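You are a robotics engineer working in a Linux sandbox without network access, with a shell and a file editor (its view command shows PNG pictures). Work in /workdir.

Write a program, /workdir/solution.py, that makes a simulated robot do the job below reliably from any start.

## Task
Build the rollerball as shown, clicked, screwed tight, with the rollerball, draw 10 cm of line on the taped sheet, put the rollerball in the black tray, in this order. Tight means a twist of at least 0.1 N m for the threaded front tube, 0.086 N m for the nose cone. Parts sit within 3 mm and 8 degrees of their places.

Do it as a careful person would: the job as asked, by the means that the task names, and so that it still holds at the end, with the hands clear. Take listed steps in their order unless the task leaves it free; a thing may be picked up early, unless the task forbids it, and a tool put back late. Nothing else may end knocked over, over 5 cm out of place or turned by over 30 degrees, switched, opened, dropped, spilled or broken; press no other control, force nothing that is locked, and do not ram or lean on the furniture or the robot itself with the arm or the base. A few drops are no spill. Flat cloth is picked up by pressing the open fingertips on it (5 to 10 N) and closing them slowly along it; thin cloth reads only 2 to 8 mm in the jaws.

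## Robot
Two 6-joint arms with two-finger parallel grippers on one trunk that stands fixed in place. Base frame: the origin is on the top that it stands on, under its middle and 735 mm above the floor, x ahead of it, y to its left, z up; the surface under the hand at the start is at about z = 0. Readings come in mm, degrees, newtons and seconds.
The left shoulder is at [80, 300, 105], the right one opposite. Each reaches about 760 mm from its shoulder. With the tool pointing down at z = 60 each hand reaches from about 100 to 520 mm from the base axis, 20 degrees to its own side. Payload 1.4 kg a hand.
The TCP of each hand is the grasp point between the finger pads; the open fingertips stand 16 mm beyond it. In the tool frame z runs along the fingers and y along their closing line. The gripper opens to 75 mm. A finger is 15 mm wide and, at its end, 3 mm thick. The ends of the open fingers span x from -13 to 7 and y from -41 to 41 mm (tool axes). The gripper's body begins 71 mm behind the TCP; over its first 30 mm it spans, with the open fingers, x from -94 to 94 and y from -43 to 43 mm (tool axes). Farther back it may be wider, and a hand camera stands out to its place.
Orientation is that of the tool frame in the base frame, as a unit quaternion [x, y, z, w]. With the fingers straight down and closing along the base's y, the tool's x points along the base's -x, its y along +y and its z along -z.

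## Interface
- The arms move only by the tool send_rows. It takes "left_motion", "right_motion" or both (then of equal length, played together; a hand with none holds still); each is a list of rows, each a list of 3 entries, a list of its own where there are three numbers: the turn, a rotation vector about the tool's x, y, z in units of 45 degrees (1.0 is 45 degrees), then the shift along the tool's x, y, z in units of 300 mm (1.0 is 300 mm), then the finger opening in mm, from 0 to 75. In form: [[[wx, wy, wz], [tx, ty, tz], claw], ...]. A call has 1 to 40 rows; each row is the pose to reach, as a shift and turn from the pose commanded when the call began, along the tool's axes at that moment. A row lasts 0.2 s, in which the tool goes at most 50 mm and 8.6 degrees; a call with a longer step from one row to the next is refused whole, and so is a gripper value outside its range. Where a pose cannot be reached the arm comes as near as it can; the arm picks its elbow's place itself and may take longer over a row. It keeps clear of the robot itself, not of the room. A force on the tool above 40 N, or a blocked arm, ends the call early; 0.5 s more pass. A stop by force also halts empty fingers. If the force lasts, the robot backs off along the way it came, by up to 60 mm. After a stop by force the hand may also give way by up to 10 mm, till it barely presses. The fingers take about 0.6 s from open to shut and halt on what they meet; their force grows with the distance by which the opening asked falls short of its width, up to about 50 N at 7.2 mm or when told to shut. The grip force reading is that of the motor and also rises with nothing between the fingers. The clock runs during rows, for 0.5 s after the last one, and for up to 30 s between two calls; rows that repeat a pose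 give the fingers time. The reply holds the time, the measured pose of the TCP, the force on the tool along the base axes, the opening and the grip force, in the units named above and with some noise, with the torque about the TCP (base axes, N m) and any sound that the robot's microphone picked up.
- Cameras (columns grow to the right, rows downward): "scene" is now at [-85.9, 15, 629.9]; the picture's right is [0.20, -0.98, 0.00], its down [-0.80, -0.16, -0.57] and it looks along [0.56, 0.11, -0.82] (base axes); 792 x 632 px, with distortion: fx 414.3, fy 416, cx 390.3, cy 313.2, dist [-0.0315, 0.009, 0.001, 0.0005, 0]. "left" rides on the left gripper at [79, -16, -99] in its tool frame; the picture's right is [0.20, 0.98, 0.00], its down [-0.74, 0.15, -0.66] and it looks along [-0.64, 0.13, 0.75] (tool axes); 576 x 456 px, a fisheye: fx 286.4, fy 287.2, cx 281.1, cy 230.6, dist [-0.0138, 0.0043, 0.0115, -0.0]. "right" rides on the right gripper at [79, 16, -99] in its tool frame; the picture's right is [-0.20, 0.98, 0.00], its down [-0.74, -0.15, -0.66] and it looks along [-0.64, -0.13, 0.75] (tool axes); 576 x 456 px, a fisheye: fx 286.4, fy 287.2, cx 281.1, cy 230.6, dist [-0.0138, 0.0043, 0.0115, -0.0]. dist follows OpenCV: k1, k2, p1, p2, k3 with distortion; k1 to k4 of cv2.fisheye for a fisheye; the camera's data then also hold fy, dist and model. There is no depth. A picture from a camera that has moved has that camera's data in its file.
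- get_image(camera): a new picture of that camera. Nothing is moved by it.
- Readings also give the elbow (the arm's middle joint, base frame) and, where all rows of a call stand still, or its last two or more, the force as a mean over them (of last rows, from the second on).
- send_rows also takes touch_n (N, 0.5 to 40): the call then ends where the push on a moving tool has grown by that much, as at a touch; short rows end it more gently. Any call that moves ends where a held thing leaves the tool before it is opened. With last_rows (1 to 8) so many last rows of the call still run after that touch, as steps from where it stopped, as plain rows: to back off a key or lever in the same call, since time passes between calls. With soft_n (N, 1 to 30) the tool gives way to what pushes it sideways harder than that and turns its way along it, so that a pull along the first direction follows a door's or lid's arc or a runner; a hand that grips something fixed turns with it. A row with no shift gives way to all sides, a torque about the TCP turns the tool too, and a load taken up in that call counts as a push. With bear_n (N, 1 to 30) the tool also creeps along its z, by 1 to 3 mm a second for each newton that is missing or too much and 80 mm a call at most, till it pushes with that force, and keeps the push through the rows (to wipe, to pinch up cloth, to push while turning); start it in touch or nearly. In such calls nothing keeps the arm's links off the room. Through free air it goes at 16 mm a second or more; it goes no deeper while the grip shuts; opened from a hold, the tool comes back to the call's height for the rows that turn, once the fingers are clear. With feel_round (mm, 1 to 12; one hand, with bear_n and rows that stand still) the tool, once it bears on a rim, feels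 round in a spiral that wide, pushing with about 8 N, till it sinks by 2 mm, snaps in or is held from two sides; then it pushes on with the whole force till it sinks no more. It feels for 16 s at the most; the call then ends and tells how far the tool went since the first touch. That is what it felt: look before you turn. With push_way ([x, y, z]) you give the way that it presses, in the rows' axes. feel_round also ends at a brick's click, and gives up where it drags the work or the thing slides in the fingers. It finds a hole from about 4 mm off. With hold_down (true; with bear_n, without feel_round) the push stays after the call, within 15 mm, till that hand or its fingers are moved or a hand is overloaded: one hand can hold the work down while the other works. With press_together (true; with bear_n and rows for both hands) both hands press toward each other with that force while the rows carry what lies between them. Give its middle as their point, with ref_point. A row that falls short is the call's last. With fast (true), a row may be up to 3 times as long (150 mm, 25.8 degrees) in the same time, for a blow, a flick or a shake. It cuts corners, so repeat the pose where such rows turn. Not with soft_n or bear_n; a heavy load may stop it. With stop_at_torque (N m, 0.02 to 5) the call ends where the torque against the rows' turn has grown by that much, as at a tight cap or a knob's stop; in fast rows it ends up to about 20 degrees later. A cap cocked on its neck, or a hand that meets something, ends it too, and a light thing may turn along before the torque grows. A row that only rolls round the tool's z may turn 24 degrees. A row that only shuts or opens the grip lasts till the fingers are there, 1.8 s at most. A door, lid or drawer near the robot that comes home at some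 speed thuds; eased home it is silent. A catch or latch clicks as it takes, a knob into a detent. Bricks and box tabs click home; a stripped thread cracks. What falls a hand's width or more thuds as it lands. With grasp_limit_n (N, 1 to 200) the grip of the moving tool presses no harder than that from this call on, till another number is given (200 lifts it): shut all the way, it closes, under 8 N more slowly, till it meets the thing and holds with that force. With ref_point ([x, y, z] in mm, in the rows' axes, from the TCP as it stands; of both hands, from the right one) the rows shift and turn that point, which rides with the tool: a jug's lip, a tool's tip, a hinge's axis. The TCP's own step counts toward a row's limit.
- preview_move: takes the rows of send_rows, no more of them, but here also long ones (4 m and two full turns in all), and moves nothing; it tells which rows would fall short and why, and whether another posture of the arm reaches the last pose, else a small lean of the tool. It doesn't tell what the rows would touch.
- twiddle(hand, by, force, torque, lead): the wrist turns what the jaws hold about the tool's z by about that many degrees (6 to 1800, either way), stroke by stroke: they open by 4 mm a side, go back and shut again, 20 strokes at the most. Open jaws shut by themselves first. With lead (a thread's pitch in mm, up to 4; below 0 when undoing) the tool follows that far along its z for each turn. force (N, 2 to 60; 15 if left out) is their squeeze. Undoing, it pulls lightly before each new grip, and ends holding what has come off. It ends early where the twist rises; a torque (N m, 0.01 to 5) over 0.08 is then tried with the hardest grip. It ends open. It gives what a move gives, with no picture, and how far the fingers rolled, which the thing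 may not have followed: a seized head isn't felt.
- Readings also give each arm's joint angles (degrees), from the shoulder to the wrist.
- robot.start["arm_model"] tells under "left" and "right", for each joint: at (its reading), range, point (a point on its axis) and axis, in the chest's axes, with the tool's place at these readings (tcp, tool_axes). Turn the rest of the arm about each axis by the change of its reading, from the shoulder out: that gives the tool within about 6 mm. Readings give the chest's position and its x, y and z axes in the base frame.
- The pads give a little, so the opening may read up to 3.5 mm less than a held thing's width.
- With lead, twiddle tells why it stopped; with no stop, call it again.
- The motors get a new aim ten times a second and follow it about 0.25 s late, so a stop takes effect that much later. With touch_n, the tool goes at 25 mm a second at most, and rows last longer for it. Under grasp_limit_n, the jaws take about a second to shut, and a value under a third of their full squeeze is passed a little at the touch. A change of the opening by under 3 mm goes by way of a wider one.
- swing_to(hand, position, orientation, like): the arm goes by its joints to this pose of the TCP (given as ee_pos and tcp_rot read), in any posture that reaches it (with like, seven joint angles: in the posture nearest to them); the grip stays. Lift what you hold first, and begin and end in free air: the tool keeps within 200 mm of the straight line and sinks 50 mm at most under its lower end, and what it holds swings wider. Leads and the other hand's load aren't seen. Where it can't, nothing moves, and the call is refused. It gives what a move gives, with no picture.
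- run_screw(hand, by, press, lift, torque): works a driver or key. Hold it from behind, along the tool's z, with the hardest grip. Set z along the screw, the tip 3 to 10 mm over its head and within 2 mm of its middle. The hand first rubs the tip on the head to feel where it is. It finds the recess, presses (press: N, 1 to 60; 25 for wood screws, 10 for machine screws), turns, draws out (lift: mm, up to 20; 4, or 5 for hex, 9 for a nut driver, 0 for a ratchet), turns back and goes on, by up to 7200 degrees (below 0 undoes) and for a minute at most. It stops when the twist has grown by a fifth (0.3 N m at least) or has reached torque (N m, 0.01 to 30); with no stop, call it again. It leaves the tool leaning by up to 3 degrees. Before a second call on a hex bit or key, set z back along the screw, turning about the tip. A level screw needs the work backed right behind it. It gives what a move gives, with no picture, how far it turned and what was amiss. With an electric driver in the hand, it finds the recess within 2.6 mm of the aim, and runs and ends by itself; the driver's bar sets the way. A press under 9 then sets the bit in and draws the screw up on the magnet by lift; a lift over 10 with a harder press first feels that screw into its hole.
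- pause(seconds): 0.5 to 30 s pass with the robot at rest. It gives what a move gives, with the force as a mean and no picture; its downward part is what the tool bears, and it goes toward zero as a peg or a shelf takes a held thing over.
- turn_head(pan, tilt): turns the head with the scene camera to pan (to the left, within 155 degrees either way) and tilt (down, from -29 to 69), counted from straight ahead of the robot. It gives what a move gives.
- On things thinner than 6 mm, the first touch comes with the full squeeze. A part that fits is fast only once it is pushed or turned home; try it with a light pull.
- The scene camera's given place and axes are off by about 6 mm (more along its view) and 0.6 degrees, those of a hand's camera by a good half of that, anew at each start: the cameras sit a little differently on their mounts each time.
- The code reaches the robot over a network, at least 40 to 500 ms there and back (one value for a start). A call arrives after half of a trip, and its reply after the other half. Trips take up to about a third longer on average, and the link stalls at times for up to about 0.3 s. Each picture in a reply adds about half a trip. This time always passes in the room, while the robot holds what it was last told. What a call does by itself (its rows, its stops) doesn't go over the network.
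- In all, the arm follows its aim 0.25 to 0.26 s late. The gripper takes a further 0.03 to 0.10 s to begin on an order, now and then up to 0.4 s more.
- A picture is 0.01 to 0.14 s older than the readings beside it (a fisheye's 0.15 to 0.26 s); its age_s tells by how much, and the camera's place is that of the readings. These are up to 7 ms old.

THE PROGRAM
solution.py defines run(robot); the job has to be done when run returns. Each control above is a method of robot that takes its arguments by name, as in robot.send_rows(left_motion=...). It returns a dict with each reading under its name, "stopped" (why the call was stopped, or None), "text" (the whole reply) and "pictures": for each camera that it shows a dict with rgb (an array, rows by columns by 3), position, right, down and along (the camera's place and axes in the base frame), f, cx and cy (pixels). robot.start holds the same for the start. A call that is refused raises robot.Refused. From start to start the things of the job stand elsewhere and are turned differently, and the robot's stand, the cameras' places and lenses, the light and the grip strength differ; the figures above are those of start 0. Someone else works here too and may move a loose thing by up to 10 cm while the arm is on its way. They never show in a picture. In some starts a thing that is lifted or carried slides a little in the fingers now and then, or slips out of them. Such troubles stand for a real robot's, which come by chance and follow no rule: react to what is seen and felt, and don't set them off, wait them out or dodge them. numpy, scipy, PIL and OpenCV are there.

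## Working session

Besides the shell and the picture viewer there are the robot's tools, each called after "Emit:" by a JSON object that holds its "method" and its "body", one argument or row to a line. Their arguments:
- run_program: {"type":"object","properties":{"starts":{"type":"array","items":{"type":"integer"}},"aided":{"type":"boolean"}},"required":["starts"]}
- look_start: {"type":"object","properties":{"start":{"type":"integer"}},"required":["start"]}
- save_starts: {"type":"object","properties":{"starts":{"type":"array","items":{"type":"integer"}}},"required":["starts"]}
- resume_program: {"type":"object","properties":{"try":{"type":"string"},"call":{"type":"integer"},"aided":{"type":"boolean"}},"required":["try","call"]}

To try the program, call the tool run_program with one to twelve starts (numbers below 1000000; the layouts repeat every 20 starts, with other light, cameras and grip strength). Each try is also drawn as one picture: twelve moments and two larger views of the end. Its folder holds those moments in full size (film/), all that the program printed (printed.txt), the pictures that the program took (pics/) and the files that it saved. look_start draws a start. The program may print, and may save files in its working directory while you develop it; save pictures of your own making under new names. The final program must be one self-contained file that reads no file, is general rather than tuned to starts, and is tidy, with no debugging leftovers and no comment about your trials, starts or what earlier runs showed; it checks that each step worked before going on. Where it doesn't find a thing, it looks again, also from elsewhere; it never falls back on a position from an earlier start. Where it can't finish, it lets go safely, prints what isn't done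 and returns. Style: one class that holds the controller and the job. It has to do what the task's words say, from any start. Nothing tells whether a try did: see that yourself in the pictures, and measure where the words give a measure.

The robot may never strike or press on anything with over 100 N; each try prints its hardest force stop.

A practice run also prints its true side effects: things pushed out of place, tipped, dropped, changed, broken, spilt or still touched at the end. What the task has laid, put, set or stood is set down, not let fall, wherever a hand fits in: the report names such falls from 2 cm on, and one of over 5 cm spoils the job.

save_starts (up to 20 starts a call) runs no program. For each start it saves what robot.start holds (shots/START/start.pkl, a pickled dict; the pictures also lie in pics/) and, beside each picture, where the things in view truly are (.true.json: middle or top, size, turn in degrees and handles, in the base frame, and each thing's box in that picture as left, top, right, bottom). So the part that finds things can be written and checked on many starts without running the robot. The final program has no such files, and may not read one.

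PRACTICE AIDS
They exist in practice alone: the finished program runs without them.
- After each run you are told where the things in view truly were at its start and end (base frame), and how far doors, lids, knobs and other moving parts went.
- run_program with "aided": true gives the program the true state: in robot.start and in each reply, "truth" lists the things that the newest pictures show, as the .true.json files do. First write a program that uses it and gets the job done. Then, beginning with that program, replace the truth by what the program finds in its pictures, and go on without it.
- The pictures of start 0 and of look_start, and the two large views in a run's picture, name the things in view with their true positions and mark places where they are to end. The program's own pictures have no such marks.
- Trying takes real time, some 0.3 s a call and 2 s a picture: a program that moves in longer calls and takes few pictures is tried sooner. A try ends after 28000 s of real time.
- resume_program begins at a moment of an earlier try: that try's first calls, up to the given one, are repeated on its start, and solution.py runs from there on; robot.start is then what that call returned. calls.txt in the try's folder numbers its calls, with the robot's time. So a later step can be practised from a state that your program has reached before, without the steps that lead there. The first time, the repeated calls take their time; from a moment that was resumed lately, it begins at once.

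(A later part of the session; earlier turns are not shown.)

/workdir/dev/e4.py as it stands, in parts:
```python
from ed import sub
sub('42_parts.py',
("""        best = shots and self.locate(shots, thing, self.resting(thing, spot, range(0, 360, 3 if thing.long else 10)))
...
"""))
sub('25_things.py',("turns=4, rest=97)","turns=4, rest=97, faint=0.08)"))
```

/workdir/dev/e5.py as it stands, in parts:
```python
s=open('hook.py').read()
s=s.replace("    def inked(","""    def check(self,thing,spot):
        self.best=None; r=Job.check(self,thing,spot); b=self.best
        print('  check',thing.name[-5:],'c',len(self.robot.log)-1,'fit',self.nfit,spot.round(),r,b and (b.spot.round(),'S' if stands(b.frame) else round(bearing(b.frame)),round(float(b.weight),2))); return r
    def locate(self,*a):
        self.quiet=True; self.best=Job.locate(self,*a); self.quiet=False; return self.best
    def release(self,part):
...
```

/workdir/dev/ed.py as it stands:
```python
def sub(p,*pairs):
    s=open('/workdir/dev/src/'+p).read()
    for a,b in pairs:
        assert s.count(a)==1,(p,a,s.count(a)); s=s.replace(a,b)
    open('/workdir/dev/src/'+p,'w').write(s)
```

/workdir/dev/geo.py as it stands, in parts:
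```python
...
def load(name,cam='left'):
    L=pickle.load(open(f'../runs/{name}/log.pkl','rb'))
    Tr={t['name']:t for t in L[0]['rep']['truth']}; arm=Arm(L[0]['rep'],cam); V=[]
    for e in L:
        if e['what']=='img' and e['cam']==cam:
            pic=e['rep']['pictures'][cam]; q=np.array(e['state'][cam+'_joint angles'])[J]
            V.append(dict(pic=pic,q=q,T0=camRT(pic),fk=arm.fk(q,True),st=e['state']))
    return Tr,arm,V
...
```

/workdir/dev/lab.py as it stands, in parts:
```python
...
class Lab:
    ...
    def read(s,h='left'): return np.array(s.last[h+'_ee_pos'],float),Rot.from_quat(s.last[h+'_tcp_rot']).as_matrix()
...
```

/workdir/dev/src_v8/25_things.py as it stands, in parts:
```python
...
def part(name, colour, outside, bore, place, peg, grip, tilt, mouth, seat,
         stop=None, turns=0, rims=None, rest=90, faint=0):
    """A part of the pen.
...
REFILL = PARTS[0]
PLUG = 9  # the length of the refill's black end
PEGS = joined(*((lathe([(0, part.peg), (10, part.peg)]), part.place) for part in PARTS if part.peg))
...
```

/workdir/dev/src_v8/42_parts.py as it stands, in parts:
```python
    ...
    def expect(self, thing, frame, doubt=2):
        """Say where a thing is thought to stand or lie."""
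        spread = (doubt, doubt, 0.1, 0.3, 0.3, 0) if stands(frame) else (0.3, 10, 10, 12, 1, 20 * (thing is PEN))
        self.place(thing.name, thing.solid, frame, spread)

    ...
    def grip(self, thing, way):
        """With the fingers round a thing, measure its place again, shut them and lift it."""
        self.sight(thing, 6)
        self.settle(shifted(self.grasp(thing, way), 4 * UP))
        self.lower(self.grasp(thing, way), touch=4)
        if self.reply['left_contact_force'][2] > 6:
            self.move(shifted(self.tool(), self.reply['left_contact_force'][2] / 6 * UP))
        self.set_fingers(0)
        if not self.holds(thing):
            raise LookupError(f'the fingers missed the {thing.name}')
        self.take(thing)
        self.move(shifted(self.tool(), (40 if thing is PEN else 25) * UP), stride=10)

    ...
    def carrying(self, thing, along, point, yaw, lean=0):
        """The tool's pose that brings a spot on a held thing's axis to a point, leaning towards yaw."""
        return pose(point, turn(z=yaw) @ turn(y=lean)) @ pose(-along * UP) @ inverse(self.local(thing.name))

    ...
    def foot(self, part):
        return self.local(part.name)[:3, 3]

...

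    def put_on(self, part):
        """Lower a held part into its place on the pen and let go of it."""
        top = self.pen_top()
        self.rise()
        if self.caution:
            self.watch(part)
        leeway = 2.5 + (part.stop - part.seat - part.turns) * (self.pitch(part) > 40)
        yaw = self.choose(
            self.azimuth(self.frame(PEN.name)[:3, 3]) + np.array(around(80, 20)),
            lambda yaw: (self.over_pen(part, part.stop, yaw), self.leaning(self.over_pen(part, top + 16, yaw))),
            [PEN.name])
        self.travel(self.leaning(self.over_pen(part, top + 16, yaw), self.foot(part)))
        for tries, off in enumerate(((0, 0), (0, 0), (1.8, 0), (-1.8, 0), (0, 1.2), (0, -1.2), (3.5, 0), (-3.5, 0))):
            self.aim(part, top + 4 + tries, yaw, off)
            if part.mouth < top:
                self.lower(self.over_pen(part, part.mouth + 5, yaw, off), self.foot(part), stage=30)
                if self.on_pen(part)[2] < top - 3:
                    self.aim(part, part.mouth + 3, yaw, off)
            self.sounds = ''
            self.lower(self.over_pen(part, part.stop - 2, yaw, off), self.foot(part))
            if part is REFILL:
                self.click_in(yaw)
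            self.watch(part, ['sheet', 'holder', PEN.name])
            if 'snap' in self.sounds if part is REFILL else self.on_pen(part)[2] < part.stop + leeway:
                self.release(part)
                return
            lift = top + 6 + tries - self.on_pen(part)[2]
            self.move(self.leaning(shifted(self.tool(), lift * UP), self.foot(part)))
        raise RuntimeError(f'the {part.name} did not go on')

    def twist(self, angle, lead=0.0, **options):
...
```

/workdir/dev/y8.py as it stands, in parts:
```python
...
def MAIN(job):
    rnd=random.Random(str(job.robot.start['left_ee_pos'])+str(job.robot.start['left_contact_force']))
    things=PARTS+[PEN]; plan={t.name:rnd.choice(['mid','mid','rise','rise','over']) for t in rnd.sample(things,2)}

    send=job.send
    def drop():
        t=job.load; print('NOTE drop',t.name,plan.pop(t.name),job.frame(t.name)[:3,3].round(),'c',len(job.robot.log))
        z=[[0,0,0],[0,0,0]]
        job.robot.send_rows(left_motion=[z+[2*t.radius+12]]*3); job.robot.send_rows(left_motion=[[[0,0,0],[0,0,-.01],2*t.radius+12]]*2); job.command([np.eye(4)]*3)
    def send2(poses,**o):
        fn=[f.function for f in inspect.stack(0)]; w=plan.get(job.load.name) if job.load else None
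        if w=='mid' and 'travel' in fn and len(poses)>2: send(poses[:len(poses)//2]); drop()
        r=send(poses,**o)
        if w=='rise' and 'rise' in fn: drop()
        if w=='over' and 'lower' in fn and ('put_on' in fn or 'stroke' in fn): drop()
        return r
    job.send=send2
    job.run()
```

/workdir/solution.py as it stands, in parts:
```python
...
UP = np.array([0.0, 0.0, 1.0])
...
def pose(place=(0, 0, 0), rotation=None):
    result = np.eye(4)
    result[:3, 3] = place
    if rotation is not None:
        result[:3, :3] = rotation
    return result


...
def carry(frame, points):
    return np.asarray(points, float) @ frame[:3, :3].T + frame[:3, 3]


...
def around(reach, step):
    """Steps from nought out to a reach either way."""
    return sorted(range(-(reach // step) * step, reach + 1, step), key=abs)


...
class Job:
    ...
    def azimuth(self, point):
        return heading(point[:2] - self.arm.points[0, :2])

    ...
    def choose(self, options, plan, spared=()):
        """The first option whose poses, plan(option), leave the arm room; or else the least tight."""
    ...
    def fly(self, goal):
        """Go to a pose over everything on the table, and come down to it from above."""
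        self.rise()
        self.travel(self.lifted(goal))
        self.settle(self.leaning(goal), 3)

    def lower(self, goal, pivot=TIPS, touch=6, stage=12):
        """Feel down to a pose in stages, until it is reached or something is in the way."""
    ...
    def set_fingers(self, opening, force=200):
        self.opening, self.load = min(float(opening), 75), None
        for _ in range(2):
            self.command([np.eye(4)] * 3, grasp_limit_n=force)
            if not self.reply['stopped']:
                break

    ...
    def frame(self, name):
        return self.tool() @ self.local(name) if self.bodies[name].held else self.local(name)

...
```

```bash
cd /workdir/dev; python3 - <<'E'
from ed import sub
sub('42_parts.py',("""    def put_on(self, part):
""","""    def stand_aside(self, part):
        \"\"\"Stand a held part on the free corner of the board, where it rights itself for a new grip.\"\"\"
        point = carry(self.frame('board'), FREE_CORNER)
        yaw = self.choose(self.azimuth(point) + np.array(around(80, 20)),
                          lambda yaw: [self.carrying(part, 0, point + 2 * UP, yaw)])
        self.fly(self.carrying(part, 0, point + 30 * UP, yaw))
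        self.lower(self.carrying(part, 0, point - 2 * UP, yaw), self.foot(part), touch=4)
        self.set_fingers(2 * part.radius + 14)
        self.expect(part, pose(point))

    def put_on(self, part):
"""),
("""        raise RuntimeError(f'the {part.name} did not go on')
""","""        if self.caution and not part.long:
            self.stand_aside(part)
        raise RuntimeError(f'the {part.name} did not go on')
"""))
sub('25_things.py',("""PLUG = 9  #""","""FREE_CORNER = (66, 26, 26)  # the place on the board that no part takes
PLUG = 9  #"""))
E
python3 - <<'E'
import pickle
L=pickle.load(open('/workdir/runs/041_start846/log.pkl','rb')); s=L[0][2]; print(s['left_ee_pos'],s['left_contact_force'])
t=open('/workdir/dev/y8.py').read()
t=t.replace("\n\n    send=job.send",f"\n    plan={{'red band':'over'}} if list(job.robot.start['left_ee_pos'])=={list(s['left_ee_pos'])} else {{}}\n    send=job.send")
open('/workdir/dev/y10.py','w').write(t); print(t[:600])
E
./mk.sh y10.py; python3 -c "import ast;ast.parse(open('/workdir/solution.py').read())"; awk 'length>120 {print FILENAME": "FNR": "length}' src/*.py
```

```text
[398.2, 297.8, 132.0] [-0.2, -0.3, 0.8]
import random,inspect
def MAIN(job):
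    rnd=random.Random(str(job.robot.start['left_ee_pos'])+str(job.robot.start['left_contact_force']))
    things=PARTS+[PEN]; plan={t.name:rnd.choice(['mid','mid','rise','rise','over']) for t in rnd.sample(things,2)}
    plan={'red band':'over'} if list(job.robot.start['left_ee_pos'])==[398.2, 297.8, 132.0] else {}
    send=job.send
    def drop():
        t=job.load; print('NOTE drop',t.name,plan.pop(t.name),job.frame(t.name)[:3,3].round(),'c',len(job.robot.log))
        z=[[0,0,0],[0,0,0]]
        job.robot.send_rows(left_motion=[z+[2*t.radius+12]]*3); jo
```

```bash
cd /workdir/dev; ls; wc -l src/*.py; diff -r src src_v8; cat mk.sh; cat y10.py
```

```text
003_start0.pkl
003_start5.pkl
005_start0.fit
005_start17.fit
__pycache__
base.py
c1.py
c2.py
c3.py
e1.py
e2.py
e3.py
e4.py
e5.py
ed.py
eng.py
f1.py
f10.py
f2.py
f3.py
f4.py
f5.py
f6.py
f7.py
f8.py
f9.py
fingers.pkl
fits.py
g1.py
g2.py
geo.py
h1.py
hook.py
k1.py
kin.py
lab.py
lg.py
lj.py
m1.py
mk.sh
mkset.py
mos.py
off.py
pnp.py
pnp2.py
r1.py
rp.py
sim.py
src
src_v1
src_v2
src_v3
src_v4
src_v5
src_v6
src_v7
src_v8
t1.py
t10.py
t11.py
t12.py
t13.py
t13s.py
t14.py
t15.py
t16.py
t17.py
t18.py
t19.py
t2.py
t20.py
t21.py
t22.py
t23.py
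t24.py
t25.py
t26.py
t27.py
t28.py
t29.py
t3.py
t30.py
t31.py
t32.py
t33.py
t34.py
t35.py
t36.py
t37.py
t38.py
t39.py
t4.py
t40.py
t41.py
t42.py
t43.py
t44.py
t45.py
t46.py
t47.py
t48.py
t49.py
t5.py
t50.py
t51.py
t52.py
t53.py
t54.py
t55.py
t56.py
t57.py
t58.py
t59.py
t6.py
t60.py
t61.py
t62.py
t63.py
t7.py
t8.py
t9.py
var.txt
w1.py
w2.py
x1.py
x10.py
x11.py
x12.py
x13.py
x2.py
x3.py
x4.py
x5.py
x6.py
x7.py
x8.py
x9.py
y1.py
y10.py
y2.py
y3.py
y4.py
y5.py
y6.py
y7.py
y8.py
y9.py
   19 src/00_head.py
  126 src/10_geom.py
  119 src/20_solids.py
   92 src/25_things.py
  160 src/30_vision.py
   62 src/35_search.py
  406 src/40_job.py
  578 src/42_parts.py
  103 src/44_pen.py
   60 src/49_run.py
 1725 total
diff -r src/25_things.py src_v8/25_things.py
65d64
< FREE_CORNER = (66, 26, 26)  # the place on the board that no part takes
diff -r src/42_parts.py src_v8/42_parts.py
481,490d480
<     def stand_aside(self, part):
<         """Stand a held part on the free corner of the board, where it rights itself for a new grip."""
<         point = carry(self.frame('board'), FREE_CORNER)
<         yaw = self.choose(self.azimuth(point) + np.array(around(80, 20)),
<                           lambda yaw: [self.carrying(part, 0, point + 2 * UP, yaw)])
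<         self.fly(self.carrying(part, 0, point + 30 * UP, yaw))
<         self.lower(self.carrying(part, 0, point - 2 * UP, yaw), self.foot(part), touch=4)
<         self.set_fingers(2 * part.radius + 14)
<         self.expect(part, pose(point))
< 
519,520d508
<         if self.caution and not part.long:
<             self.stand_aside(part)
#!/bin/bash
# dev build: sources + hooks (+ extra files)
cd /workdir/dev; cat src/*.py hook.py "$@" > /workdir/solution.py
import random,inspect
def MAIN(job):
    rnd=random.Random(str(job.robot.start['left_ee_pos'])+str(job.robot.start['left_contact_force']))
    things=PARTS+[PEN]; plan={t.name:rnd.choice(['mid','mid','rise','rise','over']) for t in rnd.sample(things,2)}
    plan={'red band':'over'} if list(job.robot.start['left_ee_pos'])==[398.2, 297.8, 132.0] else {}
    send=job.send
    def drop():
        t=job.load; print('NOTE drop',t.name,plan.pop(t.name),job.frame(t.name)[:3,3].round(),'c',len(job.robot.log))
        z=[[0,0,0],[0,0,0]]
        job.robot.send_rows(left_motion=[z+[2*t.radius+12]]*3); job.robot.send_rows(left_motion=[[[0,0,0],[0,0,-.01],2*t.radius+12]]*2); job.command([np.eye(4)]*3)
    def send2(poses,**o):
        fn=[f.function for f in inspect.stack(0)]; w=plan.get(job.load.name) if job.load else None
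        if w=='mid' and 'travel' in fn and len(poses)>2: send(poses[:len(poses)//2]); drop()
        r=send(poses,**o)
        if w=='rise' and 'rise' in fn: drop()
        if w=='over' and 'lower' in fn and ('put_on' in fn or 'stroke' in fn): drop()
        return r
    job.send=send2
    job.run()
```

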